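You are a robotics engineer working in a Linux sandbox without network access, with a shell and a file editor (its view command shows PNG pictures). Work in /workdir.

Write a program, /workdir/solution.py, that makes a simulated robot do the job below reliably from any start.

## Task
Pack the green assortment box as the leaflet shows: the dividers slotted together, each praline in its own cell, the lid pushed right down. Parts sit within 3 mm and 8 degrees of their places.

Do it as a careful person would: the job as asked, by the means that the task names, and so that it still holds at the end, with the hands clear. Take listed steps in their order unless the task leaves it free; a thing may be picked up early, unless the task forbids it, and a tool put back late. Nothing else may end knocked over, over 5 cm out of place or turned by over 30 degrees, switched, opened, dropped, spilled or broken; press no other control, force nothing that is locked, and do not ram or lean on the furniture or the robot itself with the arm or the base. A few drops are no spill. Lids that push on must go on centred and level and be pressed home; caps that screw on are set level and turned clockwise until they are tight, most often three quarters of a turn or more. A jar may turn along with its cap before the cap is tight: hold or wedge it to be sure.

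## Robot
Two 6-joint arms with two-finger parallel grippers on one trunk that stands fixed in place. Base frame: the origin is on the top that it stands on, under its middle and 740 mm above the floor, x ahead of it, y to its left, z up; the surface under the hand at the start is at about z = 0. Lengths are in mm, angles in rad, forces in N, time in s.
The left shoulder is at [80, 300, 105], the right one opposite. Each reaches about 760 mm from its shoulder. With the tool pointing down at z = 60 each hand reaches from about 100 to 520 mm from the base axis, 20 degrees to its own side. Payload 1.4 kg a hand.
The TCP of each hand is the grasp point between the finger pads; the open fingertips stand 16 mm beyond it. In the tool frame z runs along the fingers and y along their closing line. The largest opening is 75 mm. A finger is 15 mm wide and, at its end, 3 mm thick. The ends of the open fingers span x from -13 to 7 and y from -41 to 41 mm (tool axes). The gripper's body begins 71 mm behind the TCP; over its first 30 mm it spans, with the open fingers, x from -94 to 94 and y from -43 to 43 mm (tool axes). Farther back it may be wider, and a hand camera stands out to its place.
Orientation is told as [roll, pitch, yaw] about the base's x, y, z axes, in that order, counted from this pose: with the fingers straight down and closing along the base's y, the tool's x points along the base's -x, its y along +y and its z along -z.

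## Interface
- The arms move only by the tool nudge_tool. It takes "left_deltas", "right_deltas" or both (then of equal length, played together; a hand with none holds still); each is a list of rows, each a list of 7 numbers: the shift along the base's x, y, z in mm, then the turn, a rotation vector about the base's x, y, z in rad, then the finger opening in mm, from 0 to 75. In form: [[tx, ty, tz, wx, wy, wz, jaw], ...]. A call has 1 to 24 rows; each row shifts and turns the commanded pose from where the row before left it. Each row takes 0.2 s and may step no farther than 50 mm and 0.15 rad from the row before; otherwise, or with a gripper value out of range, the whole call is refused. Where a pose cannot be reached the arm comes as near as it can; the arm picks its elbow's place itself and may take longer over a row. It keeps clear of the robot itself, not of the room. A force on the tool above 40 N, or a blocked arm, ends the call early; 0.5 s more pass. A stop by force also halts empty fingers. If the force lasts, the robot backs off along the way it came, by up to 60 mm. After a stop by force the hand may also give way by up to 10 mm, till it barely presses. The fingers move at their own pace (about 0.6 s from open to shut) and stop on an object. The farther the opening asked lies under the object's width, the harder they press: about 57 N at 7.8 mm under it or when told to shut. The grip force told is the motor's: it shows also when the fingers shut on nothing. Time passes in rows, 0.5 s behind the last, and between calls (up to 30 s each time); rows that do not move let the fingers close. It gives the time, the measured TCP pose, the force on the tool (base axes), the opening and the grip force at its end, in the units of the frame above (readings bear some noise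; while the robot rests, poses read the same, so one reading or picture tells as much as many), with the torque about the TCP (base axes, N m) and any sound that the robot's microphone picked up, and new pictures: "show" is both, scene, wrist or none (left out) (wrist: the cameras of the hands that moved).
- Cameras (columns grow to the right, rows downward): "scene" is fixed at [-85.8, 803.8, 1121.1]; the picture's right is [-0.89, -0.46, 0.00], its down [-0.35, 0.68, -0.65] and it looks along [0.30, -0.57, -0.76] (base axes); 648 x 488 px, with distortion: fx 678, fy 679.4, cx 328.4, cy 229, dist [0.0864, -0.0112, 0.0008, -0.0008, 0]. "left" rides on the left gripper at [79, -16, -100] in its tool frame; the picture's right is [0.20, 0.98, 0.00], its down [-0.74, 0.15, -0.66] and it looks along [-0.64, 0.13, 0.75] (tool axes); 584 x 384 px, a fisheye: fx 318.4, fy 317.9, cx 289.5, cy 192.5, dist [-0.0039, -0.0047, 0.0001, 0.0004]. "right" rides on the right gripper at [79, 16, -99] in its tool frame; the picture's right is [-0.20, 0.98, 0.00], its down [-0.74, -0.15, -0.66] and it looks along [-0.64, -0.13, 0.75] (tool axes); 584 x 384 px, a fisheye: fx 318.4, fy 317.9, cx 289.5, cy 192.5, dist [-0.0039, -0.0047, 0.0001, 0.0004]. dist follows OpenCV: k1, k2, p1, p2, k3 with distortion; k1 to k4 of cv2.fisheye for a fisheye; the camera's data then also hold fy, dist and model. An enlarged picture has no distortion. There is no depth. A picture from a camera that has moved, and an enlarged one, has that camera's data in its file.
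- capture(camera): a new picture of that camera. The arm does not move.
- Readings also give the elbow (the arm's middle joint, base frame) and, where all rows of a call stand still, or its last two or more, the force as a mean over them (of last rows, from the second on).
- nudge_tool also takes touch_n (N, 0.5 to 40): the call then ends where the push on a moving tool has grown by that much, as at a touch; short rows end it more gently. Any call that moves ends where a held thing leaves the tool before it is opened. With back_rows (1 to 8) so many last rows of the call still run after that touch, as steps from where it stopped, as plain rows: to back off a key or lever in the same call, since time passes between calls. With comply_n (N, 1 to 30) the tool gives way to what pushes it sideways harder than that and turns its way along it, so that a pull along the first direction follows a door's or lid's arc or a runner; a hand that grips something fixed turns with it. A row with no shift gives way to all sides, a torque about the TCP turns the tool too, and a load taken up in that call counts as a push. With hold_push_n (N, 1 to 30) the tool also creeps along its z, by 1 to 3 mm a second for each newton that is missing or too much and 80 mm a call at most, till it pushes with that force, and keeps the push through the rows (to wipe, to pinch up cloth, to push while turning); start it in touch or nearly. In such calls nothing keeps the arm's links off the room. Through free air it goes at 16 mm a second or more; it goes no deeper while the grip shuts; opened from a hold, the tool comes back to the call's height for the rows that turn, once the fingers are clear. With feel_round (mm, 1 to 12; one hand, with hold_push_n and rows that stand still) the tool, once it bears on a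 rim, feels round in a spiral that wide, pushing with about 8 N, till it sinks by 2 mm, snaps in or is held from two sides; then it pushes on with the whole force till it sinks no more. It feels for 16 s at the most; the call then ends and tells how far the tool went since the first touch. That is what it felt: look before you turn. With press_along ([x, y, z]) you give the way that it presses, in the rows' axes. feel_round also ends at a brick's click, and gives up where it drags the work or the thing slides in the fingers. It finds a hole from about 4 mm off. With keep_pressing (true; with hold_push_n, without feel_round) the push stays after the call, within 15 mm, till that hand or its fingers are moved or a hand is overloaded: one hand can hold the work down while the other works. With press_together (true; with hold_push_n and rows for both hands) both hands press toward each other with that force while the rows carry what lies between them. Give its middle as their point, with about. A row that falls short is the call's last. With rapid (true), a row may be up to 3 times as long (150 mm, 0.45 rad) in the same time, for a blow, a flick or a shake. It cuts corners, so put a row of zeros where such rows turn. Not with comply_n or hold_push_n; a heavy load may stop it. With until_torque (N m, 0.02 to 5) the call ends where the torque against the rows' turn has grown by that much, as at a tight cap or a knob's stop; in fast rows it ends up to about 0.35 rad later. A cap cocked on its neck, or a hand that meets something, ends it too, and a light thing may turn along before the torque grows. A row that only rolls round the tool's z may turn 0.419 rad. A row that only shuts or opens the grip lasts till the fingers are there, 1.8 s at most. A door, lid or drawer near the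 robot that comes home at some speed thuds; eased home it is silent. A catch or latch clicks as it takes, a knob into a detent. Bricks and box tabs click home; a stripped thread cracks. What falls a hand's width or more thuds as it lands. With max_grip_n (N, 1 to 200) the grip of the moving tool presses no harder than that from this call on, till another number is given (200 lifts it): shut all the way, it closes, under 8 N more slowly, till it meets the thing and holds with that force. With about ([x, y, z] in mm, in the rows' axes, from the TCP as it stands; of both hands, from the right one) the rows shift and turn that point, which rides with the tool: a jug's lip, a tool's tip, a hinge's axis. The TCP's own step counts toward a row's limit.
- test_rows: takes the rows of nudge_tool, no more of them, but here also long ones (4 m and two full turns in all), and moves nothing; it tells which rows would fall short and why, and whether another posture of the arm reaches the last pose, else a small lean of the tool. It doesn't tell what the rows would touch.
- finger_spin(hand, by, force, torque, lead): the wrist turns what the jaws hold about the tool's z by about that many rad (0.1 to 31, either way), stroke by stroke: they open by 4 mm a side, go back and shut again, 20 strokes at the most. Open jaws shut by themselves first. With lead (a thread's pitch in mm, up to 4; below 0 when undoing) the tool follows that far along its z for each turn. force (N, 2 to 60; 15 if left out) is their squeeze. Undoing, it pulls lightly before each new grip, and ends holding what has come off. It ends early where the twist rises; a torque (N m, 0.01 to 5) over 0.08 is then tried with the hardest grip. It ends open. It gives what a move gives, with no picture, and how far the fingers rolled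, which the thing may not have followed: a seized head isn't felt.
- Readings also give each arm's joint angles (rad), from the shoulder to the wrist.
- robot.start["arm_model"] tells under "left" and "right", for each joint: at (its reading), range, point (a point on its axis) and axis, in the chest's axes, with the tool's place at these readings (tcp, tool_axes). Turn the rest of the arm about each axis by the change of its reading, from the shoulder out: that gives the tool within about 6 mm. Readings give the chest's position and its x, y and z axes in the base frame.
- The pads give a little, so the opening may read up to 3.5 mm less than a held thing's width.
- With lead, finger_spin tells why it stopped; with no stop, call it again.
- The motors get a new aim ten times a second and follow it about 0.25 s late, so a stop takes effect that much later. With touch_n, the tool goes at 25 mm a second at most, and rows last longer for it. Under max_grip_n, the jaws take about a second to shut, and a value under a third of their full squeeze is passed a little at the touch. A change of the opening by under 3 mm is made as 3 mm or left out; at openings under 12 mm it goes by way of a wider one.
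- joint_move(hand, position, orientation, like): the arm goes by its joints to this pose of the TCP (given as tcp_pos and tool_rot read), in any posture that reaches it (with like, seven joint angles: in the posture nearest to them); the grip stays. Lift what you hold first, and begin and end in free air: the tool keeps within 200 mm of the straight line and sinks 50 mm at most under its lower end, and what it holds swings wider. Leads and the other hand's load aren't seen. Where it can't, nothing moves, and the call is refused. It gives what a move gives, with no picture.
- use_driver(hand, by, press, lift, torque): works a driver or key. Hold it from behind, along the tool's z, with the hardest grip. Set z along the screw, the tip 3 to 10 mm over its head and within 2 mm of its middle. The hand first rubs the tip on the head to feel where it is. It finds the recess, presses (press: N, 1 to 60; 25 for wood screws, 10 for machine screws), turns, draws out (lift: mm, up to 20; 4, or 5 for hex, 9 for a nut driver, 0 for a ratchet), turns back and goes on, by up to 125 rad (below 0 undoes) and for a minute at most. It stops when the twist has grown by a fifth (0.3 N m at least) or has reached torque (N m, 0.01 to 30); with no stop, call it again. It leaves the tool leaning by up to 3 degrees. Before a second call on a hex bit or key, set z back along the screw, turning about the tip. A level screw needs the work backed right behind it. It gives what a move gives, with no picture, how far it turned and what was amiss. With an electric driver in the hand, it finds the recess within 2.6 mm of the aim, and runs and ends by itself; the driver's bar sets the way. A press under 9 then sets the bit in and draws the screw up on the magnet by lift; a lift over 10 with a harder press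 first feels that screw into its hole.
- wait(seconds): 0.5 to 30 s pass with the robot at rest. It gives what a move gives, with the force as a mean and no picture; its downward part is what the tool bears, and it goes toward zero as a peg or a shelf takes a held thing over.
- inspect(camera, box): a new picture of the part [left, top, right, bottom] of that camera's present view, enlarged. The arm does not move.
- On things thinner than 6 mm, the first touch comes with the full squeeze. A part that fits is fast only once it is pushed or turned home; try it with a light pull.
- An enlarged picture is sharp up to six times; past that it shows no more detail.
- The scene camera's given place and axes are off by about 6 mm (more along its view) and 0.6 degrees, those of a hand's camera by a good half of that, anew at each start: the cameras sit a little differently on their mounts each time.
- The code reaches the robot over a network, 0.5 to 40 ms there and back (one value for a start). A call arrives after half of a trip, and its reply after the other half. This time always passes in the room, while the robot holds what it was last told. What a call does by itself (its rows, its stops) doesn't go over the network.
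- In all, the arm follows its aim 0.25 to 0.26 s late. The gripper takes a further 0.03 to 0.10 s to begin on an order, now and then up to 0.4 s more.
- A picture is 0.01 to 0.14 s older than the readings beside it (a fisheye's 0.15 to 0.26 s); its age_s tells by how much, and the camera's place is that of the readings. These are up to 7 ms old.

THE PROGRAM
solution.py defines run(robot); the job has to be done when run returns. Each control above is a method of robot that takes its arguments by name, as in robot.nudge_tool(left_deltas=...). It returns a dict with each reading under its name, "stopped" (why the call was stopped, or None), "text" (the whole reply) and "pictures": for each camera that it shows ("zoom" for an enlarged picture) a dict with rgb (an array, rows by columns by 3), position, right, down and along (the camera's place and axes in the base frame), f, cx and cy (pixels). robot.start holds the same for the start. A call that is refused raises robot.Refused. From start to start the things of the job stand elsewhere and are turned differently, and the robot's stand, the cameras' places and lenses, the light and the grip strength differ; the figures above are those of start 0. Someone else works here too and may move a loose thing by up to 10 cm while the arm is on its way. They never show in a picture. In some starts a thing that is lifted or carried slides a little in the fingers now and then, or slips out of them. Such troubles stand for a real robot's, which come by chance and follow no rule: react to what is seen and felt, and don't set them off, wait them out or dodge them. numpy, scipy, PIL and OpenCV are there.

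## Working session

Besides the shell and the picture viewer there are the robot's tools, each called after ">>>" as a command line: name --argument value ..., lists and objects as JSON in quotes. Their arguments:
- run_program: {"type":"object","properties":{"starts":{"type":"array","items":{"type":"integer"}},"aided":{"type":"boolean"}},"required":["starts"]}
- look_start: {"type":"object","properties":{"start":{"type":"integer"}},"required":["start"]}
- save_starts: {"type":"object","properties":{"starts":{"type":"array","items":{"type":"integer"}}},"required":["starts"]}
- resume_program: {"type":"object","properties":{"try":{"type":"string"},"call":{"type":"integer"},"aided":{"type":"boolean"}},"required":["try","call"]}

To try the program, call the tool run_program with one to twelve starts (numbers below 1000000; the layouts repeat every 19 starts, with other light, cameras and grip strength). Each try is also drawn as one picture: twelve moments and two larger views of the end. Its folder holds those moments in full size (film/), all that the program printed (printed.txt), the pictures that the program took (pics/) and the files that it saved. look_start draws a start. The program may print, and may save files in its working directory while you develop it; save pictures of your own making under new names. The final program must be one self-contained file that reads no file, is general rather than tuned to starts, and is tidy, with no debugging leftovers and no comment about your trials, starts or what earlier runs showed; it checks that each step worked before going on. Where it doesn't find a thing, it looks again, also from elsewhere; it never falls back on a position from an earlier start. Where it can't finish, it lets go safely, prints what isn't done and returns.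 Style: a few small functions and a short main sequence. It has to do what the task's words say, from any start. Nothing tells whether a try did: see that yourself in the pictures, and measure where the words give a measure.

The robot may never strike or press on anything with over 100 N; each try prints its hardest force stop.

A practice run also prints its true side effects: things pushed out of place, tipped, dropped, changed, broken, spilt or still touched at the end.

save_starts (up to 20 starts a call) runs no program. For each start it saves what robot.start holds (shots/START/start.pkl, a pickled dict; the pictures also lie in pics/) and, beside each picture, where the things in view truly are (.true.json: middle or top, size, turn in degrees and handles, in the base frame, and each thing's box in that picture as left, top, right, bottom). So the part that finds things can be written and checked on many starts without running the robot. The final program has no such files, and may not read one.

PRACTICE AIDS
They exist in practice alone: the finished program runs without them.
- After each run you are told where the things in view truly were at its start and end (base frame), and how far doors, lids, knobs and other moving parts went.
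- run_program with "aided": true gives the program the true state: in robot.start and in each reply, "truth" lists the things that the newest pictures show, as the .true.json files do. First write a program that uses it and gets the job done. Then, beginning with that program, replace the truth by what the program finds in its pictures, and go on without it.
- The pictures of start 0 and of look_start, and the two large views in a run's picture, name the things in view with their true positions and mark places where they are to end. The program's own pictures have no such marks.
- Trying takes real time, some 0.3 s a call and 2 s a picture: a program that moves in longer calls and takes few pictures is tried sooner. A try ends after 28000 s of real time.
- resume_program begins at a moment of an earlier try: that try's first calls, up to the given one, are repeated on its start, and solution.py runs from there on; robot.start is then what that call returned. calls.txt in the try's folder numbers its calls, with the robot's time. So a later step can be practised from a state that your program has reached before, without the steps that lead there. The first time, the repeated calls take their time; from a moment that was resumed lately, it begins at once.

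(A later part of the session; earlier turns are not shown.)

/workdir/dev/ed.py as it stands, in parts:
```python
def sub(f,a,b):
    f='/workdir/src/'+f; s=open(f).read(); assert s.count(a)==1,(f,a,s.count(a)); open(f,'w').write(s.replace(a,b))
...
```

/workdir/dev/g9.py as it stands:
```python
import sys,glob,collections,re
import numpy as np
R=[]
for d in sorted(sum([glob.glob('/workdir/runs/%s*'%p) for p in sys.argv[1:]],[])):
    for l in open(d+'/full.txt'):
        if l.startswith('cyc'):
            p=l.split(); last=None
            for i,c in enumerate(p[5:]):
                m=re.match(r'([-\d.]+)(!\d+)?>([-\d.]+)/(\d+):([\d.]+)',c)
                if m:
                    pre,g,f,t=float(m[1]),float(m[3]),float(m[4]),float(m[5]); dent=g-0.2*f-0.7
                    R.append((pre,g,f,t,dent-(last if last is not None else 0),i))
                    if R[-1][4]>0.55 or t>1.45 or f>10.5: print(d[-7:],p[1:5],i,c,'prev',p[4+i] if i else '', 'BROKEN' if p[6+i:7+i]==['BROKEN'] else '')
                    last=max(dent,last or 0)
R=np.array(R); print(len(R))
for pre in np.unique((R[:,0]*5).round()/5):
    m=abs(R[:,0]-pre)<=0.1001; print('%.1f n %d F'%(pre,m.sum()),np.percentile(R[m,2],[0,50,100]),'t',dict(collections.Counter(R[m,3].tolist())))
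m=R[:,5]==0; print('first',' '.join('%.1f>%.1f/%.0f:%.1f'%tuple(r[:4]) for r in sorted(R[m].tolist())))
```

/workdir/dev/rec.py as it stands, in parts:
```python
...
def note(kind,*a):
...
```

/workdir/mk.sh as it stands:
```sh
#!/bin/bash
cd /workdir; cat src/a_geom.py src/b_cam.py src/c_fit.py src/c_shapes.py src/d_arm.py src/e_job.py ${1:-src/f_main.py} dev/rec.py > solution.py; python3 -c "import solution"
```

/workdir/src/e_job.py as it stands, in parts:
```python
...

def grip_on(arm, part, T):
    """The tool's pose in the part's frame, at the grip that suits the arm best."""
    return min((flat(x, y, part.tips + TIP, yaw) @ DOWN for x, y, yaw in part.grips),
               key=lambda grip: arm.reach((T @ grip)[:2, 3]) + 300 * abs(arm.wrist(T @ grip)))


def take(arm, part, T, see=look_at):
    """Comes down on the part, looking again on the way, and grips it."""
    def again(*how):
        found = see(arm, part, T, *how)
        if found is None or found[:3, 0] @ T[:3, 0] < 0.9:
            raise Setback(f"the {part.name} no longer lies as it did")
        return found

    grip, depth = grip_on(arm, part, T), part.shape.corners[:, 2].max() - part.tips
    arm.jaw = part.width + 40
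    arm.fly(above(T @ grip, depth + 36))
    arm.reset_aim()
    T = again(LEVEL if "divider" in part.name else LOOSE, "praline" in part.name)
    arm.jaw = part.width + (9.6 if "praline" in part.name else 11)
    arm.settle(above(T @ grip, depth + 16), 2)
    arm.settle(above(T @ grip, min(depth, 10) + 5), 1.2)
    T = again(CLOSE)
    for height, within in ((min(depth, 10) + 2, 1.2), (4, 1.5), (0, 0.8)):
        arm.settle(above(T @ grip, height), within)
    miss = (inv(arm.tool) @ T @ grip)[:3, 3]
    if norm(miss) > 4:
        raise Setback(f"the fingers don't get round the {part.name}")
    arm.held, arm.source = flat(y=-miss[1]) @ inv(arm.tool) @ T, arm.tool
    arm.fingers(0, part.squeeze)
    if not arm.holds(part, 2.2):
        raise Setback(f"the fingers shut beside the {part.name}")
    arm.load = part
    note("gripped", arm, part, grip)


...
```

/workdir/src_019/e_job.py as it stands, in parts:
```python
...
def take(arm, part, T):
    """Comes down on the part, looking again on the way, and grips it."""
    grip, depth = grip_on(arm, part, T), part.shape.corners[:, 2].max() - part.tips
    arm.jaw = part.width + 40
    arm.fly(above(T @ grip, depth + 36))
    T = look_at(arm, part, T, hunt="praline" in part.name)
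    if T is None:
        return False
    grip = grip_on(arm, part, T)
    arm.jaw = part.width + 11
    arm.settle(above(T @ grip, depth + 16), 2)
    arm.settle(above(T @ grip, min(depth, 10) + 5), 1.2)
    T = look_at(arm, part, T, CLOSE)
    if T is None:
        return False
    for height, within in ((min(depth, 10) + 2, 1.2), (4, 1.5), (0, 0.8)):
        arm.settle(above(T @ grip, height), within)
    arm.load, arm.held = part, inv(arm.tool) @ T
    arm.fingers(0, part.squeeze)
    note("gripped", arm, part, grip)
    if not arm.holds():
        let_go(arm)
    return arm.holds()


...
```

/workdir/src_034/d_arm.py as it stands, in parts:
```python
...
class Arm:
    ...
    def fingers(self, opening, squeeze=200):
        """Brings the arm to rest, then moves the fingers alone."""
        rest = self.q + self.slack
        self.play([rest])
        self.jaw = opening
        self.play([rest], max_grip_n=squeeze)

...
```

>>> run_program --starts '[66,62,47,64,69,57]' --aided true

```text
start 66: the program ran to its end; ended at 414 s after 387 calls; force stops 0; side effects: none; picture: runs/040_start66/film.png
truly, at the start (base frame, mm): assortment box middle [280.0, -123.0, 11.0], turned 119.0 degrees; long divider middle [284.0, 166.0, 14.0], turned -94.0 degrees; short divider middle [204.0, 172.0, 14.0], turned -94.0 degrees; short divider middle [244.0, 169.0, 14.0], turned -94.0 degrees; dark praline middle [339.0, -345.0, 16.0], turned -62.0 degrees; white praline middle [273.0, -285.0, 16.0], turned -130.0 degrees; raspberry praline middle [339.0, -405.0, 16.0], turned -45.0 degrees; pistachio praline middle [273.0, -405.0, 16.0], turned -96.0 degrees; orange praline middle [339.0, -285.0, 16.0], turned -79.0 degrees; violet praline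 middle [273.0, -345.0, 16.0], turned -113.0 degrees; assortment box lid middle [383.0, 229.0, 32.0], turned -78.0 degrees; leaflet middle [514.0, -181.0, 133.0], turned -90.0 degrees; praline tray middle [306.0, -345.0, 4.0], turned -90.0 degrees; divider rack middle [279.0, 166.0, 5.0], turned -94.0 degrees
truly, at the end (base frame, mm): assortment box middle [280.0, -123.0, 11.0], turned 119.0 degrees; long divider middle [284.0, 166.0, 14.0], turned -94.0 degrees; short divider middle [204.0, 172.0, 14.0], turned -94.0 degrees; short divider middle [244.0, 169.0, 14.0], turned -94.0 degrees; dark praline middle [339.0, -344.0, 16.0], turned -61.0 degrees; white praline middle [273.0, -284.0, 16.0], turned -129.0 degrees; raspberry praline middle [340.0, -404.0, 16.0], turned -45.0 degrees; pistachio praline middle [273.0, -405.0, 16.0], turned -96.0 degrees; orange praline middle [339.0, -285.0, 16.0], turned -79.0 degrees; violet praline middle [274.0, -345.0, 16.0], turned -111.0 degrees; assortment box lid middle [383.0, 229.0, 32.0], turned -78.0 degrees; praline tray middle [306.0, -345.0, 4.0], turned -90.0 degrees; divider rack middle [279.0, 166.0, 5.0], turned -94.0 degrees; leaflet middle [514.0, -181.0, 133.0], turned -90.0 degrees

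start 62: the program ran to its end; ended at 398 s after 373 calls; force stops 0; side effects: none; picture: runs/040_start62/film.png
truly, at the start (base frame, mm): assortment box middle [296.0, 121.0, 11.0], turned -51.0 degrees; long divider middle [290.0, 355.0, 14.0], turned -99.0 degrees; short divider middle [211.0, 368.0, 14.0], turned -99.0 degrees; short divider middle [250.0, 362.0, 14.0], turned -99.0 degrees; dark praline middle [339.0, -145.0, 16.0], turned -62.0 degrees; white praline middle [273.0, -85.0, 16.0], turned -130.0 degrees; raspberry praline middle [339.0, -205.0, 16.0], turned -45.0 degrees; pistachio praline middle [273.0, -205.0, 16.0], turned -96.0 degrees; orange praline middle [339.0, -85.0, 16.0], turned -79.0 degrees; violet praline middle [273.0, -145.0, 16.0], turned -113.0 degrees; assortment box lid middle [396.0, 395.0, 33.0], turned -3.0 degrees; divider rack middle [285.0, 356.0, 5.0], turned -99.0 degrees; praline tray middle [306.0, -145.0, 4.0], turned -90.0 degrees; leaflet middle [531.0, 11.0, 133.0], turned -96.0 degrees
truly, at the end (base frame, mm): assortment box middle [296.0, 121.0, 11.0], turned -51.0 degrees; long divider middle [290.0, 355.0, 14.0], turned -99.0 degrees; short divider middle [211.0, 368.0, 14.0], turned -99.0 degrees; short divider middle [250.0, 362.0, 14.0], turned -99.0 degrees; dark praline middle [339.0, -145.0, 16.0], turned -61.0 degrees; white praline middle [298.0, -102.0, 16.0], turned -131.0 degrees; raspberry praline middle [339.0, -204.0, 16.0], turned -42.0 degrees; pistachio praline middle [273.0, -205.0, 16.0], turned -96.0 degrees; orange praline middle [339.0, -85.0, 16.0], turned -79.0 degrees; violet praline middle [273.0, -145.0, 16.0], turned -113.0 degrees; assortment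 box lid middle [396.0, 395.0, 33.0], turned -3.0 degrees; praline tray middle [306.0, -145.0, 4.0], turned -90.0 degrees; divider rack middle [285.0, 356.0, 5.0], turned -99.0 degrees; leaflet middle [531.0, 11.0, 133.0], turned -96.0 degrees

start 47: the program ran to its end; ended at 410 s after 382 calls; force stops 0; side effects: wj orange broken; picture: runs/040_start47/film.png
truly, at the start (base frame, mm): assortment box middle [280.0, -123.0, 11.0], turned 119.0 degrees; long divider middle [284.0, 166.0, 14.0], turned -94.0 degrees; short divider middle [204.0, 172.0, 14.0], turned -94.0 degrees; short divider middle [244.0, 169.0, 14.0], turned -94.0 degrees; dark praline middle [339.0, -345.0, 16.0], turned -62.0 degrees; white praline middle [273.0, -285.0, 16.0], turned -130.0 degrees; raspberry praline middle [339.0, -405.0, 16.0], turned -45.0 degrees; pistachio praline middle [273.0, -405.0, 16.0], turned -96.0 degrees; orange praline middle [339.0, -285.0, 16.0], turned -79.0 degrees; violet praline middle [273.0, -345.0, 16.0], turned -113.0 degrees; assortment box lid middle [383.0, 229.0, 32.0], turned -78.0 degrees; leaflet middle [512.0, -180.0, 133.0], turned -90.0 degrees; praline tray middle [306.0, -345.0, 4.0], turned -90.0 degrees; divider rack middle [279.0, 166.0, 5.0], turned -94.0 degrees
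truly, at the end (base frame, mm): assortment box middle [280.0, -123.0, 11.0], turned 119.0 degrees; long divider middle [284.0, 166.0, 14.0], turned -94.0 degrees; short divider middle [204.0, 172.0, 14.0], turned -94.0 degrees; short divider middle [244.0, 169.0, 14.0], turned -94.0 degrees; dark praline middle [340.0, -344.0, 16.0], turned -61.0 degrees; white praline middle [272.0, -284.0, 16.0], turned -135.0 degrees; raspberry praline middle [340.0, -404.0, 16.0], turned -46.0 degrees; pistachio praline middle [273.0, -405.0, 16.0], turned -96.0 degrees; orange praline middle [339.0, -286.0, 16.0], turned -72.0 degrees; violet praline middle [274.0, -345.0, 16.0], turned -114.0 degrees; assortment box lid middle [383.0, 229.0, 32.0], turned -78.0 degrees; praline tray middle [306.0, -345.0, 4.0], turned -90.0 degrees; divider rack middle [279.0, 166.0, 5.0], turned -94.0 degrees; leaflet middle [512.0, -180.0, 133.0], turned -90.0 degrees

start 64: the program ran to its end; ended at 420 s after 393 calls; force stops 0; side effects: wj orange broken; picture: runs/040_start64/film.png
truly, at the start (base frame, mm): assortment box middle [319.0, 69.0, 11.0], turned 59.0 degrees; long divider middle [291.0, 343.0, 14.0], turned -82.0 degrees; short divider middle [212.0, 333.0, 14.0], turned -82.0 degrees; short divider middle [251.0, 338.0, 14.0], turned -82.0 degrees; dark praline middle [337.0, -142.0, 16.0], turned -65.0 degrees; white praline middle [275.0, -78.0, 16.0], turned -133.0 degrees; raspberry praline middle [334.0, -201.0, 16.0], turned -48.0 degrees; pistachio praline middle [268.0, -198.0, 16.0], turned -99.0 degrees; orange praline middle [341.0, -82.0, 16.0], turned -82.0 degrees; violet praline middle [272.0, -138.0, 16.0], turned -116.0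 degrees; assortment box lid middle [351.0, 352.0, 35.0], turned -82.0 degrees; divider rack middle [286.0, 343.0, 5.0], turned -82.0 degrees; praline tray middle [304.0, -140.0, 4.0], turned -93.0 degrees; leaflet middle [567.0, 6.0, 133.0], turned -80.0 degrees
truly, at the end (base frame, mm): assortment box middle [319.0, 69.0, 11.0], turned 59.0 degrees; long divider middle [291.0, 343.0, 14.0], turned -82.0 degrees; short divider middle [212.0, 333.0, 14.0], turned -82.0 degrees; short divider middle [251.0, 338.0, 14.0], turned -82.0 degrees; dark praline middle [337.0, -143.0, 16.0], turned -64.0 degrees; white praline middle [276.0, -78.0, 16.0], turned -132.0 degrees; raspberry praline middle [307.0, -189.0, 16.0], turned -48.0 degrees; pistachio praline middle [268.0, -198.0, 16.0], turned -99.0 degrees; orange praline middle [341.0, -82.0, 16.0], turned -82.0 degrees; violet praline middle [271.0, -138.0, 16.0], turned -116.0 degrees; assortment box lid middle [351.0, 352.0, 35.0], turned -82.0 degrees; praline tray middle [304.0, -140.0, 4.0], turned -93.0 degrees; divider rack middle [286.0, 343.0, 5.0], turned -82.0 degrees; leaflet middle [567.0, 6.0, 133.0], turned -80.0 degrees

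start 69: the program ran to its end; ended at 427 s after 387 calls; force stops 0; side effects: none; picture: runs/040_start69/film.png
truly, at the start (base frame, mm): assortment box middle [304.0, 2.0, 11.0], turned -47.0 degrees; long divider middle [297.0, 266.0, 14.0], turned -100.0 degrees; short divider middle [219.0, 280.0, 14.0], turned -100.0 degrees; short divider middle [258.0, 273.0, 14.0], turned -100.0 degrees; dark praline middle [339.0, -245.0, 16.0], turned -62.0 degrees; white praline middle [273.0, -185.0, 16.0], turned -130.0 degrees; raspberry praline middle [339.0, -305.0, 16.0], turned -45.0 degrees; pistachio praline middle [273.0, -305.0, 16.0], turned -96.0 degrees; orange praline middle [339.0, -185.0, 16.0], turned -79.0 degrees; violet praline middle [273.0, -245.0, 16.0], turned -113.0 degrees; assortment box lid middle [403.0, 298.0, 34.0], turned -161.0 degrees; divider rack middle [292.0, 267.0, 5.0], turned -100.0 degrees; praline tray middle [306.0, -245.0, 4.0], turned -90.0 degrees; leaflet middle [568.0, -22.0, 133.0], turned -90.0 degrees
truly, at the end (base frame, mm): assortment box middle [304.0, 2.0, 11.0], turned -47.0 degrees; long divider middle [297.0, 266.0, 14.0], turned -100.0 degrees; short divider middle [219.0, 280.0, 14.0], turned -100.0 degrees; short divider middle [258.0, 273.0, 14.0], turned -100.0 degrees; dark praline middle [340.0, -244.0, 16.0], turned -61.0 degrees; white praline middle [274.0, -185.0, 16.0], turned -128.0 degrees; raspberry praline middle [339.0, -305.0, 16.0], turned -45.0 degrees; pistachio praline middle [273.0, -305.0, 16.0], turned -96.0 degrees; orange praline middle [339.0, -185.0, 16.0], turned -80.0 degrees; violet praline middle [303.0, -252.0, 16.0], turned -113.0 degrees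; assortment box lid middle [403.0, 298.0, 34.0], turned -161.0 degrees; praline tray middle [306.0, -245.0, 4.0], turned -90.0 degrees; divider rack middle [292.0, 267.0, 5.0], turned -100.0 degrees; leaflet middle [568.0, -22.0, 133.0], turned -90.0 degrees

start 57: the program ran to its end; ended at 435 s after 407 calls; force stops 0; side effects: none; picture: runs/040_start57/film.png
truly, at the start (base frame, mm): assortment box middle [309.0, -24.0, 11.0], turned -22.0 degrees; long divider middle [286.0, 320.0, 14.0], turned -85.0 degrees; short divider middle [206.0, 313.0, 14.0], turned -85.0 degrees; short divider middle [246.0, 316.0, 14.0], turned -85.0 degrees; dark praline middle [339.0, -233.0, 16.0], turned -62.0 degrees; white praline middle [273.0, -173.0, 16.0], turned -130.0 degrees; raspberry praline middle [338.0, -293.0, 16.0], turned -45.0 degrees; pistachio praline middle [272.0, -293.0, 16.0], turned -96.0 degrees; orange praline middle [339.0, -173.0, 16.0], turned -79.0 degrees; violet praline middle [273.0, -233.0, 16.0], turned -113.0 degrees; assortment box lid middle [366.0, 378.0, 33.0], turned 8.0 degrees; praline tray middle [306.0, -233.0, 4.0], turned -90.0 degrees; divider rack middle [281.0, 319.0, 5.0], turned -85.0 degrees; leaflet middle [569.0, -24.0, 133.0], turned -100.0 degrees
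truly, at the end (base frame, mm): assortment box middle [309.0, -24.0, 11.0], turned -22.0 degrees; long divider middle [286.0, 320.0, 14.0], turned -85.0 degrees; short divider middle [206.0, 313.0, 14.0], turned -85.0 degrees; short divider middle [246.0, 316.0, 14.0], turned -85.0 degrees; dark praline middle [338.0, -233.0, 16.0], turned -60.0 degrees; white praline middle [274.0, -173.0, 16.0], turned -128.0 degrees; raspberry praline middle [340.0, -292.0, 16.0], turned -45.0 degrees; pistachio praline middle [272.0, -293.0, 16.0], turned -96.0 degrees; orange praline middle [340.0, -173.0, 16.0], turned -79.0 degrees; violet praline middle [273.0, -233.0, 16.0], turned -114.0 degrees; assortment box lid middle [366.0, 378.0, 33.0], turned 8.0 degrees; praline tray middle [306.0, -233.0, 4.0], turned -90.0 degrees; divider rack middle [281.0, 319.0, 5.0], turned -85.0 degrees; leaflet middle [569.0, -24.0, 133.0], turned -100.0 degrees
```

```bash
cd /workdir && python3 dev/g9.py 040
```

```text
start47 ['2.9', '8', 'None', 'oran'] 11 2.6>5.0/14:1.4 prev 3.3>3.5/10:0.9 BROKEN
start62 ['2.9', '8', 'None', 'whit'] 1 3.3>2.4/6:1.5 prev 2.1>2.7/9:1.1 
start62 ['2.9', '8', 'None', 'whit'] 6 3.1>3.1/11:0.9 prev 2.3>2.9/8:1.1 
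start64 ['2.9', '8', 'None', 'oran'] 13 2.6>5.5/14:1.4 prev 3.2>3.4/10:1.1 BROKEN
start66 ['2.9', '8', 'None', 'dark'] 7 3.7>2.9/7:1.7 prev 2.1>2.6/10:1.1 
418
2.0 n 5 F [ 8.  9. 10.] t {1.2: 1, 1.1: 4}
2.2 n 18 F [ 6.  8. 10.] t {1.1: 13, 0.9: 3, 1.2: 1, 1.0: 1}
2.4 n 52 F [6. 8. 9.] t {0.9: 8, 1.1: 39, 1.2: 5}
2.6 n 132 F [ 5.  8. 14.] t {0.9: 16, 1.1: 90, 1.2: 20, 1.4: 2, 1.3: 2, 1.0: 2}
2.8 n 170 F [ 5.  8. 10.] t {1.1: 106, 1.2: 40, 1.0: 5, 0.9: 15, 1.3: 2, 1.4: 2}
3.0 n 90 F [ 5.  7. 11.] t {1.2: 23, 1.1: 54, 0.9: 8, 1.3: 3, 1.4: 2}
3.2 n 54 F [ 5.  7. 11.] t {1.2: 12, 1.1: 33, 0.9: 4, 1.4: 1, 1.5: 1, 1.0: 1, 1.3: 2}
3.4 n 36 F [ 5.   6.5 10. ] t {1.4: 2, 1.1: 20, 1.2: 10, 0.9: 3, 1.5: 1}
3.6 n 43 F [ 5.  7. 10.] t {1.4: 1, 1.1: 27, 1.3: 2, 0.9: 3, 1.2: 9, 1.7: 1}
3.8 n 12 F [ 6.  7. 10.] t {1.3: 1, 1.2: 3, 1.1: 6, 1.7: 1, 0.9: 1}
first 2.1>2.7/9:1.1 2.2>2.5/9:1.1 2.3>2.7/9:1.1 2.5>2.5/9:1.1 2.6>2.4/8:1.1 2.7>1.9/7:1.1 2.7>2.1/8:1.1 2.7>2.2/7:1.0 2.7>2.3/10:1.2 2.7>2.4/9:1.1 2.8>2.0/7:0.9 2.8>2.3/7:1.1 2.8>2.3/9:1.2 2.9>2.1/8:1.2 2.9>2.2/8:1.1 3.0>1.9/6:1.1 3.0>2.2/7:1.1 3.0>2.2/7:1.2 3.0>2.2/8:1.1 3.0>2.2/8:1.1 3.0>2.2/9:1.1 3.0>2.3/7:1.1 3.1>1.9/6:1.1 3.1>2.2/8:1.1 3.1>2.3/7:1.2 3.2>2.1/8:1.1 3.2>2.3/8:1.2 3.3>2.2/7:1.1 3.5>2.2/6:1.1 3.8>2.1/6:1.1
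```

```bash
cd /workdir && cat dev/ed.py && python3 - <<'EOF'
import sys; sys.path.insert(0,'dev')
from ed import *
f='src/e_job.py'
sub(f,'''    arm.jaw = part.width + (9.6 if "praline" in part.name else 11)
''','''    arm.jaw = part.width + 11
''')
sub(f,'''    arm.fingers(0, part.squeeze)
''','''    if "praline" in part.name:
        set_gap(arm, part.width + RUN_UP)
    arm.fingers(0, part.squeeze)
''')
sub(f,'''def grip_on(arm, part, T):''','''RUN_UP = 2.8        # the fingers shut in strides: from this far off a praline, their last stride ends gently on it


def set_gap(arm, gap):
    """Brings the fingers to an exact opening, each time from a wider one."""
    ask = gap
    for tries_left in range(4, -1, -1):
        arm.fingers(ask)
        note("gap", arm.gap - gap)
        if abs(arm.gap - gap) < 0.45 or not tries_left:
            return
        ask -= np.clip(0.6 * (arm.gap - gap), -0.5, 0.5)
        arm.fingers(gap + 7.5 + 0.3 * tries_left)


def grip_on(arm, part, T):''')
EOF
./mk.sh; sed -n 1,12p src/a_geom.py
```

```text
def sub(f,a,b):
    f='/workdir/src/'+f; s=open(f).read(); assert s.count(a)==1,(f,a,s.count(a)); open(f,'w').write(s.replace(a,b))
def cut(f,a,b,new):
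    f='/workdir/src/'+f; s=open(f).read(); i=s.index(a); j=s.index(b,i) if b else len(s); open(f,'w').write(s[:i]+new+s[j:])
import copy
from contextlib import suppress
from dataclasses import dataclass, field

import cv2
import numpy as np
from numpy.linalg import inv, norm
from scipy.optimize import lsq_linear
from scipy.spatial import ConvexHull
from scipy.spatial.transform import Rotation

Traceback (most recent call last):
  File "<stdin>", line 4, in <module>
  File "/workdir/dev/ed.py", line 2, in sub
    f='/workdir/src/'+f; s=open(f).read(); assert s.count(a)==1,(f,a,s.count(a)); open(f,'w').write(s.replace(a,b))
                           ~~~~^^^
FileNotFoundError: [Errno 2] No such file or directory: '/workdir/src/src/e_job.py'
```

>>> run_program --starts '[66,62,47,70,71,72,73,74,75,76,77,78]' --aided true

```text
start 66: the program ran to its end; ended at 1026 s after 956 calls; force stops 0; side effects: none; picture: runs/041_start66/film.png
truly, at the start (base frame, mm): assortment box middle [280.0, -123.0, 11.0], turned 119.0 degrees; long divider middle [284.0, 166.0, 14.0], turned -94.0 degrees; short divider middle [204.0, 172.0, 14.0], turned -94.0 degrees; short divider middle [244.0, 169.0, 14.0], turned -94.0 degrees; dark praline middle [339.0, -345.0, 16.0], turned -62.0 degrees; white praline middle [273.0, -285.0, 16.0], turned -130.0 degrees; raspberry praline middle [339.0, -405.0, 16.0], turned -45.0 degrees; pistachio praline middle [273.0, -405.0, 16.0], turned -96.0 degrees; orange praline middle [339.0, -285.0, 16.0], turned -79.0 degrees; violet praline middle [273.0, -345.0, 16.0], turned -113.0 degrees; assortment box lid middle [383.0, 229.0, 32.0], turned -78.0 degrees; leaflet middle [514.0, -181.0, 133.0], turned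 -90.0 degrees; praline tray middle [306.0, -345.0, 4.0], turned -90.0 degrees; divider rack middle [279.0, 166.0, 5.0], turned -94.0 degrees
truly, at the end (base frame, mm): assortment box middle [219.0, -57.0, 11.0], turned 120.0 degrees; long divider middle [219.0, -58.0, 13.0], turned -60.0 degrees; short divider middle [228.0, -74.0, 13.0], turned -150.0 degrees; short divider middle [209.0, -41.0, 13.0], turned -150.0 degrees; dark praline middle [222.0, -101.0, 16.0], turned 121.0 degrees; white praline middle [202.0, -67.0, 16.0], turned -59.0 degrees; raspberry praline middle [183.0, -35.0, 16.0], turned 119.0 degrees; pistachio praline middle [254.0, -80.0, 16.0], turned 120.0 degrees; orange praline middle [237.0, -48.0, 16.0], turned 121.0 degrees; violet praline middle [217.0, -16.0, 16.0], turned -59.0 degrees; assortment box lid middle [219.0, -57.0, 29.0], turned -60.0 degrees; praline tray middle [306.0, -345.0, 4.0], turned -90.0 degrees; divider rack middle [281.0, 166.0, 5.0], turned -94.0 degrees; leaflet middle [514.0, -181.0, 133.0], turned -90.0 degrees
Done: the box is packed and closed.

start 62: the program ran to its end; ended at 834 s after 699 calls; force stops 0; side effects: none; picture: runs/041_start62/film.png
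truly, at the start (base frame, mm): assortment box middle [296.0, 121.0, 11.0], turned -51.0 degrees; long divider middle [290.0, 355.0, 14.0], turned -99.0 degrees; short divider middle [211.0, 368.0, 14.0], turned -99.0 degrees; short divider middle [250.0, 362.0, 14.0], turned -99.0 degrees; dark praline middle [339.0, -145.0, 16.0], turned -62.0 degrees; white praline middle [273.0, -85.0, 16.0], turned -130.0 degrees; raspberry praline middle [339.0, -205.0, 16.0], turned -45.0 degrees; pistachio praline middle [273.0, -205.0, 16.0], turned -96.0 degrees; orange praline middle [339.0, -85.0, 16.0], turned -79.0 degrees; violet praline middle [273.0, -145.0, 16.0], turned -113.0 degrees; assortment box lid middle [396.0, 395.0, 33.0], turned -3.0 degrees; divider rack middle [285.0, 356.0, 5.0], turned -99.0 degrees; praline tray middle [306.0, -145.0, 4.0], turned -90.0 degrees; leaflet middle [531.0, 11.0, 133.0], turned -96.0 degrees
truly, at the end (base frame, mm): assortment box middle [210.0, 53.0, 11.0], turned -50.0 degrees; long divider middle [209.0, 52.0, 13.0], turned 130.0 degrees; short divider middle [222.0, 37.0, 13.0], turned 40.0 degrees; short divider middle [197.0, 67.0, 13.0], turned 39.0 degrees; dark praline middle [220.0, 13.0, 16.0], turned 130.0 degrees; white praline middle [196.0, 41.0, 16.0], turned -50.0 degrees; raspberry praline middle [171.0, 69.0, 16.0], turned 130.0 degrees; pistachio praline middle [249.0, 36.0, 16.0], turned -50.0 degrees; orange praline middle [226.0, 65.0, 16.0], turned -50.0 degrees; violet praline middle [201.0, 95.0, 16.0], turned -50.0 degrees; assortment box lid middle [209.0, 52.0, 29.0], turned -50.0 degrees; divider rack middle [285.0, 356.0, 5.0], turned -99.0 degrees; praline tray middle [306.0, -145.0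, 4.0], turned -90.0 degrees; leaflet middle [531.0, 11.0, 133.0], turned -96.0 degrees
[249] RETRY the box no longer lies as it did [ 272.5 -270.9  137.3]
[267] RETRY the box no longer lies as it did [ 270.6 -271.4  137.4]
Done: the box is packed and closed.

start 47: the program ran to its end; ended at 964 s after 863 calls; force stops 0; side effects: none; picture: runs/041_start47/film.png
truly, at the start (base frame, mm): assortment box middle [280.0, -123.0, 11.0], turned 119.0 degrees; long divider middle [284.0, 166.0, 14.0], turned -94.0 degrees; short divider middle [204.0, 172.0, 14.0], turned -94.0 degrees; short divider middle [244.0, 169.0, 14.0], turned -94.0 degrees; dark praline middle [339.0, -345.0, 16.0], turned -62.0 degrees; white praline middle [273.0, -285.0, 16.0], turned -130.0 degrees; raspberry praline middle [339.0, -405.0, 16.0], turned -45.0 degrees; pistachio praline middle [273.0, -405.0, 16.0], turned -96.0 degrees; orange praline middle [339.0, -285.0, 16.0], turned -79.0 degrees; violet praline middle [273.0, -345.0, 16.0], turned -113.0 degrees; assortment box lid middle [383.0, 229.0, 32.0], turned -78.0 degrees; leaflet middle [512.0, -180.0, 133.0], turned -90.0 degrees; praline tray middle [306.0, -345.0, 4.0], turned -90.0 degrees; divider rack middle [279.0, 166.0, 5.0], turned -94.0 degrees
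truly, at the end (base frame, mm): assortment box middle [216.0, -58.0, 11.0], turned 120.0 degrees; long divider middle [216.0, -58.0, 13.0], turned -60.0 degrees; short divider middle [225.0, -74.0, 13.0], turned -150.0 degrees; short divider middle [206.0, -42.0, 13.0], turned -150.0 degrees; dark praline middle [218.0, -100.0, 16.0], turned 120.0 degrees; white praline middle [199.0, -67.0, 16.0], turned -62.0 degrees; raspberry praline middle [180.0, -34.0, 16.0], turned 121.0 degrees; pistachio praline middle [251.0, -82.0, 16.0], turned 121.0 degrees; orange praline middle [233.0, -48.0, 16.0], turned 119.0 degrees; violet praline middle [214.0, -15.0, 16.0], turned -60.0 degrees; assortment box lid middle [215.0, -57.0, 29.0], turned -60.0 degrees; praline tray middle [306.0, -345.0, 4.0], turned -90.0 degrees; divider rack middle [280.0, 166.0, 5.0], turned -94.0 degrees; leaflet middle [512.0, -180.0, 133.0], turned -90.0 degrees
Done: the box is packed and closed.

start 70: the program ran to its end; ended at 741 s after 679 calls; force stops 0; side effects: none; picture: runs/041_start70/film.png
truly, at the start (base frame, mm): assortment box middle [325.0, 13.0, 11.0], turned 78.0 degrees; long divider middle [314.0, 253.0, 14.0], turned -98.0 degrees; short divider middle [235.0, 264.0, 14.0], turned -98.0 degrees; short divider middle [275.0, 258.0, 14.0], turned -98.0 degrees; dark praline middle [333.0, -242.0, 16.0], turned -69.0 degrees; white praline middle [276.0, -174.0, 16.0], turned -137.0 degrees; raspberry praline middle [326.0, -301.0, 16.0], turned -52.0 degrees; pistachio praline middle [260.0, -293.0, 16.0], turned -103.0 degrees; orange praline middle [341.0, -182.0, 16.0], turned -86.0 degrees; violet praline middle [268.0, -233.0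, 16.0], turned -120.0 degrees; assortment box lid middle [385.0, 175.0, 33.0], turned -84.0 degrees; divider rack middle [309.0, 254.0, 5.0], turned -98.0 degrees; praline tray middle [301.0, -237.0, 4.0], turned -97.0 degrees; leaflet middle [570.0, -76.0, 133.0], turned -93.0 degrees
truly, at the end (base frame, mm): assortment box middle [196.0, 12.0, 11.0], turned 79.0 degrees; long divider middle [196.0, 12.0, 13.0], turned -102.0 degrees; short divider middle [192.0, -6.0, 13.0], turned -12.0 degrees; short divider middle [200.0, 31.0, 13.0], turned -12.0 degrees; white praline middle [177.0, 16.0, 16.0], turned -101.0 degrees; raspberry praline middle [185.0, 53.0, 16.0], turned 78.0 degrees; orange praline middle [215.0, 8.0, 16.0], turned -101.0 degrees; violet praline middle [223.0, 46.0, 16.0], turned -100.0 degrees; assortment box lid middle [196.0, 12.0, 29.0], turned -101.0 degrees; divider rack middle [309.0, 254.0, 5.0], turned -98.0 degrees; praline tray middle [301.0, -237.0, 4.0], turned -97.0 degrees; leaflet middle [570.0, -76.0, 133.0], turned -93.0 degrees
Done: the box is packed and closed.

start 71: the program ran to its end; ended at 837 s after 791 calls; force stops 0; side effects: none; picture: runs/041_start71/film.png
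truly, at the start (base frame, mm): assortment box middle [227.0, 57.0, 11.0], turned 171.0 degrees; long divider middle [296.0, 286.0, 14.0], turned -70.0 degrees; short divider middle [221.0, 259.0, 14.0], turned -70.0 degrees; short divider middle [259.0, 272.0, 14.0], turned -70.0 degrees; dark praline middle [338.0, -241.0, 16.0], turned -63.0 degrees; white praline middle [273.0, -181.0, 16.0], turned -131.0 degrees; raspberry praline middle [338.0, -301.0, 16.0], turned -46.0 degrees; pistachio praline middle [272.0, -301.0, 16.0], turned -97.0 degrees; orange praline middle [339.0, -181.0, 16.0], turned -80.0 degrees; violet praline middle [273.0, -241.0, 16.0], turned -114.0 degrees; assortment box lid middle [354.0, 306.0, 35.0], turned -70.0 degrees; divider rack middle [292.0, 284.0, 5.0], turned -70.0 degrees; praline tray middle [305.0, -241.0, 4.0], turned -91.0 degrees; leaflet middle [544.0, -122.0, 133.0], turned -82.0 degrees
truly, at the end (base frame, mm): assortment box middle [226.0, 53.0, 11.0], turned 172.0 degrees; long divider middle [227.0, 53.0, 13.0], turned -8.0 degrees; short divider middle [245.0, 50.0, 13.0], turned -98.0 degrees; short divider middle [208.0, 56.0, 13.0], turned -98.0 degrees; dark praline middle [191.0, 77.0, 16.0], turned -7.0 degrees; white praline middle [229.0, 73.0, 16.0], turned 173.0 degrees; raspberry praline middle [267.0, 68.0, 16.0], turned -9.0 degrees; pistachio praline middle [185.0, 40.0, 16.0], turned 172.0 degrees; orange praline middle [223.0, 34.0, 16.0], turned 172.0 degrees; violet praline middle [260.0, 29.0, 16.0], turned 173.0 degrees; assortment box lid middle [227.0, 54.0, 29.0], turned -8.0 degrees; divider rack middle [293.0, 284.0, 5.0], turned -70.0 degrees; praline tray middle [305.0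, -241.0, 4.0], turned -91.0 degrees; leaflet middle [544.0, -122.0, 133.0], turned -82.0 degrees
Done: the box is packed and closed.

start 72: the program ran to its end; ended at 724 s after 671 calls; force stops 0; side effects: none; picture: runs/041_start72/film.png
truly, at the start (base frame, mm): assortment box middle [258.0, 35.0, 11.0], turned 5.0 degrees; long divider middle [306.0, 239.0, 14.0], turned -101.0 degrees; short divider middle [227.0, 254.0, 14.0], turned -101.0 degrees; short divider middle [266.0, 246.0, 14.0], turned -101.0 degrees; dark praline middle [339.0, -245.0, 16.0], turned -62.0 degrees; white praline middle [273.0, -185.0, 16.0], turned -130.0 degrees; raspberry praline middle [339.0, -305.0, 16.0], turned -45.0 degrees; pistachio praline middle [273.0, -305.0, 16.0], turned -96.0 degrees; orange praline middle [339.0, -185.0, 16.0], turned -79.0 degrees; violet praline middle [273.0, -245.0, 16.0], turned -113.0 degrees; assortment box lid middle [390.0, 200.0, 35.0], turned 67.0 degrees; divider rack middle [301.0, 240.0, 5.0], turned -101.0 degrees; praline tray middle [306.0, -245.0, 4.0], turned -90.0 degrees; leaflet middle [569.0, -39.0, 133.0], turned -90.0 degrees
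truly, at the end (base frame, mm): assortment box middle [260.0, 33.0, 11.0], turned 6.0 degrees; long divider middle [260.0, 32.0, 13.0], turned 6.0 degrees; short divider middle [241.0, 30.0, 13.0], turned -84.0 degrees; short divider middle [279.0, 34.0, 13.0], turned -84.0 degrees; dark praline middle [220.0, 49.0, 16.0], turned 6.0 degrees; white praline middle [258.0, 52.0, 16.0], turned -174.0 degrees; raspberry praline middle [297.0, 55.0, 16.0], turned 4.0 degrees; pistachio praline middle [224.0, 10.0, 16.0], turned -175.0 degrees; orange praline middle [262.0, 14.0, 16.0], turned -173.0 degrees; violet praline middle [299.0, 17.0, 16.0], turned -173.0 degrees; assortment box lid middle [261.0, 33.0, 29.0], turned 6.0 degrees; divider rack middle [304.0, 239.0, 5.0], turned -101.0 degrees; praline tray middle [306.0, -245.0, 4.0], turned -90.0 degrees; leaflet middle [569.0, -39.0, 133.0], turned -90.0 degrees
Done: the box is packed and closed.

start 73: the program ran to its end; ended at 819 s after 720 calls; force stops 0; side effects: none; picture: runs/041_start73/film.png
truly, at the start (base frame, mm): assortment box middle [305.0, 144.0, 11.0], turned -19.0 degrees; long divider middle [291.0, 386.0, 14.0], turned -79.0 degrees; short divider middle [213.0, 370.0, 14.0], turned -79.0 degrees; short divider middle [252.0, 378.0, 14.0], turned -79.0 degrees; dark praline middle [339.0, -145.0, 16.0], turned -62.0 degrees; white praline middle [273.0, -85.0, 16.0], turned -130.0 degrees; raspberry praline middle [339.0, -205.0, 16.0], turned -45.0 degrees; pistachio praline middle [273.0, -205.0, 16.0], turned -96.0 degrees; orange praline middle [339.0, -85.0, 16.0], turned -79.0 degrees; violet praline middle [273.0, -145.0, 16.0], turned -113.0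 degrees; assortment box lid middle [351.0, 398.0, 35.0], turned -79.0 degrees; divider rack middle [286.0, 385.0, 5.0], turned -79.0 degrees; praline tray middle [306.0, -145.0, 4.0], turned -90.0 degrees; leaflet middle [573.0, 101.0, 133.0], turned -97.0 degrees
truly, at the end (base frame, mm): assortment box middle [205.0, 35.0, 11.0], turned -20.0 degrees; long divider middle [205.0, 36.0, 13.0], turned 160.0 degrees; short divider middle [222.0, 29.0, 13.0], turned 70.0 degrees; short divider middle [187.0, 42.0, 13.0], turned 70.0 degrees; dark praline middle [234.0, 5.0, 16.0], turned 161.0 degrees; white praline middle [199.0, 18.0, 16.0], turned 160.0 degrees; raspberry praline middle [161.0, 31.0, 16.0], turned 159.0 degrees; pistachio praline middle [248.0, 40.0, 16.0], turned 161.0 degrees; orange praline middle [210.0, 53.0, 16.0], turned 160.0 degrees; violet praline middle [175.0, 67.0, 16.0], turned -19.0 degrees; assortment box lid middle [204.0, 36.0, 29.0], turned 160.0 degrees; divider rack middle [286.0, 385.0, 5.0], turned -79.0 degrees; praline tray middle [306.0, -145.0, 4.0], turned -90.0 degrees; leaflet middle [573.0, 101.0, 133.0], turned -97.0 degrees
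Done: the box is packed and closed.

start 74: the program ran to its end; ended at 741 s after 676 calls; force stops 0; side effects: none; picture: runs/041_start74/film.png
truly, at the start (base frame, mm): assortment box middle [218.0, 38.0, 11.0], turned -129.0 degrees; long divider middle [296.0, 260.0, 14.0], turned -114.0 degrees; short divider middle [223.0, 293.0, 14.0], turned -114.0 degrees; short divider middle [260.0, 277.0, 14.0], turned -114.0 degrees; dark praline middle [335.0, -254.0, 16.0], turned -64.0 degrees; white praline middle [271.0, -192.0, 16.0], turned -132.0 degrees; raspberry praline middle [332.0, -314.0, 16.0], turned -47.0 degrees; pistachio praline middle [267.0, -312.0, 16.0], turned -98.0 degrees; orange praline middle [337.0, -195.0, 16.0], turned -81.0 degrees; violet praline middle [269.0, -252.0, 16.0], turned -115.0 degrees; assortment box lid middle [352.0, 235.0, 35.0], turned -114.0 degrees; divider rack middle [292.0, 262.0, 5.0], turned -114.0 degrees; praline tray middle [302.0, -253.0, 4.0], turned -92.0 degrees; leaflet middle [557.0, -84.0, 133.0], turned -93.0 degrees
truly, at the end (base frame, mm): assortment box middle [217.0, 40.0, 11.0], turned -129.0 degrees; long divider middle [217.0, 40.0, 13.0], turned 51.0 degrees; short divider middle [205.0, 25.0, 13.0], turned 141.0 degrees; short divider middle [230.0, 54.0, 13.0], turned 141.0 degrees; dark praline middle [177.0, 22.0, 16.0], turned 53.0 degrees; white praline middle [202.0, 51.0, 16.0], turned -129.0 degrees; raspberry praline middle [225.0, 83.0, 16.0], turned 52.0 degrees; pistachio praline middle [209.0, -2.0, 16.0], turned -129.0 degrees; orange praline middle [233.0, 28.0, 16.0], turned -131.0 degrees; violet praline middle [256.0, 56.0, 16.0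], turned -129.0 degrees; assortment box lid middle [217.0, 39.0, 29.0], turned 51.0 degrees; divider rack middle [293.0, 262.0, 5.0], turned -114.0 degrees; praline tray middle [302.0, -253.0, 4.0], turned -92.0 degrees; leaflet middle [557.0, -84.0, 133.0], turned -93.0 degrees
Done: the box is packed and closed.

start 75: the program ran to its end; ended at 802 s after 730 calls; force stops 0; side effects: none; picture: runs/041_start75/film.png
truly, at the start (base frame, mm): assortment box middle [292.0, -5.0, 11.0], turned -129.0 degrees; long divider middle [295.0, 292.0, 14.0], turned -96.0 degrees; short divider middle [215.0, 301.0, 14.0], turned -96.0 degrees; short divider middle [255.0, 296.0, 14.0], turned -96.0 degrees; dark praline middle [339.0, -245.0, 16.0], turned -62.0 degrees; white praline middle [273.0, -185.0, 16.0], turned -130.0 degrees; raspberry praline middle [339.0, -305.0, 16.0], turned -45.0 degrees; pistachio praline middle [273.0, -305.0, 16.0], turned -96.0 degrees; orange praline middle [339.0, -185.0, 16.0], turned -79.0 degrees; violet praline middle [273.0, -245.0, 16.0], turned -113.0 degrees; assortment box lid middle [401.0, 371.0, 30.0], turned 144.0 degrees; divider rack middle [290.0, 293.0, 5.0], turned -96.0 degrees; praline tray middle [306.0, -245.0, 4.0], turned -90.0 degrees; leaflet middle [521.0, -62.0, 133.0], turned -85.0 degrees
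truly, at the end (base frame, mm): assortment box middle [209.0, -9.0, 11.0], turned -130.0 degrees; long divider middle [209.0, -9.0, 13.0], turned 50.0 degrees; short divider middle [197.0, -23.0, 13.0], turned 140.0 degrees; short divider middle [221.0, 6.0, 13.0], turned 140.0 degrees; dark praline middle [170.0, -26.0, 16.0], turned 51.0 degrees; white praline middle [195.0, 4.0, 16.0], turned -129.0 degrees; raspberry praline middle [219.0, 34.0, 16.0], turned 52.0 degrees; pistachio praline middle [200.0, -50.0, 16.0], turned -130.0 degrees; orange praline middle [224.0, -22.0, 16.0], turned -129.0 degrees; violet praline middle [249.0, 9.0, 16.0], turned -130.0 degrees; assortment box lid middle [210.0, -9.0, 29.0], turned 50.0 degrees; divider rack middle [291.0, 292.0, 5.0], turned -96.0 degrees; praline tray middle [306.0, -245.0, 4.0], turned -90.0 degrees; leaflet middle [521.0, -62.0, 133.0], turned -85.0 degrees
Done: the box is packed and closed.

start 76: the program ran to its end; ended at 795 s after 717 calls; force stops 0; side effects: none; picture: runs/041_start76/film.png
truly, at the start (base frame, mm): assortment box middle [309.0, -24.0, 11.0], turned -22.0 degrees; long divider middle [286.0, 320.0, 14.0], turned -85.0 degrees; short divider middle [206.0, 313.0, 14.0], turned -85.0 degrees; short divider middle [246.0, 316.0, 14.0], turned -85.0 degrees; dark praline middle [339.0, -233.0, 16.0], turned -62.0 degrees; white praline middle [273.0, -173.0, 16.0], turned -130.0 degrees; raspberry praline middle [338.0, -293.0, 16.0], turned -45.0 degrees; pistachio praline middle [272.0, -293.0, 16.0], turned -96.0 degrees; orange praline middle [339.0, -173.0, 16.0], turned -79.0 degrees; violet praline middle [273.0, -233.0, 16.0],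 turned -113.0 degrees; assortment box lid middle [366.0, 378.0, 33.0], turned 8.0 degrees; praline tray middle [306.0, -233.0, 4.0], turned -90.0 degrees; divider rack middle [281.0, 319.0, 5.0], turned -85.0 degrees; leaflet middle [569.0, -24.0, 133.0], turned -100.0 degrees
truly, at the end (base frame, mm): assortment box middle [200.0, -21.0, 11.0], turned -22.0 degrees; long divider middle [200.0, -21.0, 13.0], turned 158.0 degrees; short divider middle [217.0, -28.0, 13.0], turned 68.0 degrees; short divider middle [182.0, -13.0, 13.0], turned 69.0 degrees; dark praline middle [228.0, -51.0, 16.0], turned -19.0 degrees; white praline middle [193.0, -38.0, 16.0], turned 158.0 degrees; raspberry praline middle [157.0, -24.0, 16.0], turned 156.0 degrees; pistachio praline middle [241.0, -17.0, 16.0], turned 158.0 degrees; orange praline middle [206.0, -3.0, 16.0], turned 158.0 degrees; violet praline middle [172.0, 11.0, 16.0], turned -21.0 degrees; assortment box lid middle [200.0, -21.0, 29.0], turned -22.0 degrees; divider rack middle [278.0, 319.0, 5.0], turned -85.0 degrees; praline tray middle [306.0, -233.0, 4.0], turned -90.0 degrees; leaflet middle [569.0, -24.0, 133.0], turned -100.0 degrees
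Done: the box is packed and closed.

start 77: the program ran to its end; ended at 852 s after 784 calls; force stops 0; side effects: none; picture: runs/041_start77/film.png
truly, at the start (base frame, mm): assortment box middle [268.0, 1.0, 11.0], turned 126.0 degrees; long divider middle [311.0, 286.0, 14.0], turned -106.0 degrees; short divider middle [234.0, 308.0, 14.0], turned -106.0 degrees; short divider middle [273.0, 297.0, 14.0], turned -106.0 degrees; dark praline middle [327.0, -233.0, 16.0], turned -72.0 degrees; white praline middle [272.0, -163.0, 16.0], turned -140.0 degrees; raspberry praline middle [316.0, -292.0, 16.0], turned -55.0 degrees; pistachio praline middle [251.0, -281.0, 16.0], turned -106.0 degrees; orange praline middle [337.0, -174.0, 16.0], turned -89.0 degrees; violet praline middle [262.0, -222.0, 16.0], turned -123.0 degrees; assortment box lid middle [425.0, 353.0, 32.0], turned 76.0 degrees; divider rack middle [306.0, 287.0, 5.0], turned -106.0 degrees; praline tray middle [294.0, -227.0, 4.0], turned -100.0 degrees; leaflet middle [546.0, -66.0, 133.0], turned -82.0 degrees
truly, at the end (base frame, mm): assortment box middle [272.0, 3.0, 11.0], turned 125.0 degrees; long divider middle [271.0, 3.0, 13.0], turned 125.0 degrees; short divider middle [282.0, -13.0, 13.0], turned 35.0 degrees; short divider middle [261.0, 19.0, 13.0], turned 35.0 degrees; dark praline middle [278.0, -38.0, 16.0], turned 126.0 degrees; white praline middle [256.0, -8.0, 16.0], turned -55.0 degrees; raspberry praline middle [233.0, 23.0, 16.0], turned 125.0 degrees; pistachio praline middle [310.0, -19.0, 16.0], turned -56.0 degrees; orange praline middle [288.0, 15.0, 16.0], turned -55.0 degrees; violet praline middle [266.0, 45.0, 16.0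], turned -54.0 degrees; assortment box lid middle [272.0, 3.0, 29.0], turned -55.0 degrees; divider rack middle [305.0, 288.0, 5.0], turned -106.0 degrees; praline tray middle [294.0, -227.0, 4.0], turned -100.0 degrees; leaflet middle [546.0, -66.0, 133.0], turned -82.0 degrees
Done: the box is packed and closed.

start 78: the program ran to its end; ended at 844 s after 725 calls; force stops 0; side effects: none; picture: runs/041_start78/film.png
truly, at the start (base frame, mm): assortment box middle [243.0, -128.0, 11.0], turned -69.0 degrees; long divider middle [261.0, 175.0, 14.0], turned -94.0 degrees; short divider middle [181.0, 180.0, 14.0], turned -94.0 degrees; short divider middle [221.0, 177.0, 14.0], turned -94.0 degrees; dark praline middle [289.0, -335.0, 16.0], turned -61.0 degrees; white praline middle [222.0, -276.0, 16.0], turned -129.0 degrees; raspberry praline middle [290.0, -395.0, 16.0], turned -44.0 degrees; pistachio praline middle [224.0, -396.0, 16.0], turned -95.0 degrees; orange praline middle [288.0, -275.0, 16.0], turned -78.0 degrees; violet praline middle [224.0, -336.0, 16.0], turned -112.0 degrees; assortment box lid middle [340.0, 111.0, 33.0], turned -103.0 degrees; praline tray middle [256.0, -335.0, 4.0], turned -89.0 degrees; leaflet middle [522.0, -119.0, 133.0], turned -86.0 degrees; divider rack middle [256.0, 175.0, 5.0], turned -94.0 degrees
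truly, at the end (base frame, mm): assortment box middle [206.0, -45.0, 11.0], turned -70.0 degrees; long divider middle [206.0, -44.0, 13.0], turned -70.0 degrees; short divider middle [212.0, -62.0, 13.0], turned 20.0 degrees; short divider middle [199.0, -26.0, 13.0], turned 20.0 degrees; dark praline middle [202.0, -87.0, 16.0], turned 110.0 degrees; white praline middle [188.0, -50.0, 16.0], turned -71.0 degrees; raspberry praline middle [175.0, -16.0, 16.0], turned 110.0 degrees; pistachio praline middle [237.0, -73.0, 16.0], turned 109.0 degrees; orange praline middle [225.0, -38.0, 16.0], turned 110.0 degrees; violet praline middle [212.0, -3.0, 16.0], turned -70.0 degrees; assortment box lid middle [206.0, -44.0, 29.0], turned -70.0 degrees; praline tray middle [256.0, -335.0, 4.0], turned -89.0 degrees; divider rack middle [256.0, 175.0, 5.0], turned -94.0 degrees; leaflet middle [522.0, -119.0, 133.0], turned -86.0 degrees
[24] RETRY the box no longer lies as it did [272.5 271.3 139.1]
Done: the box is packed and closed.
```

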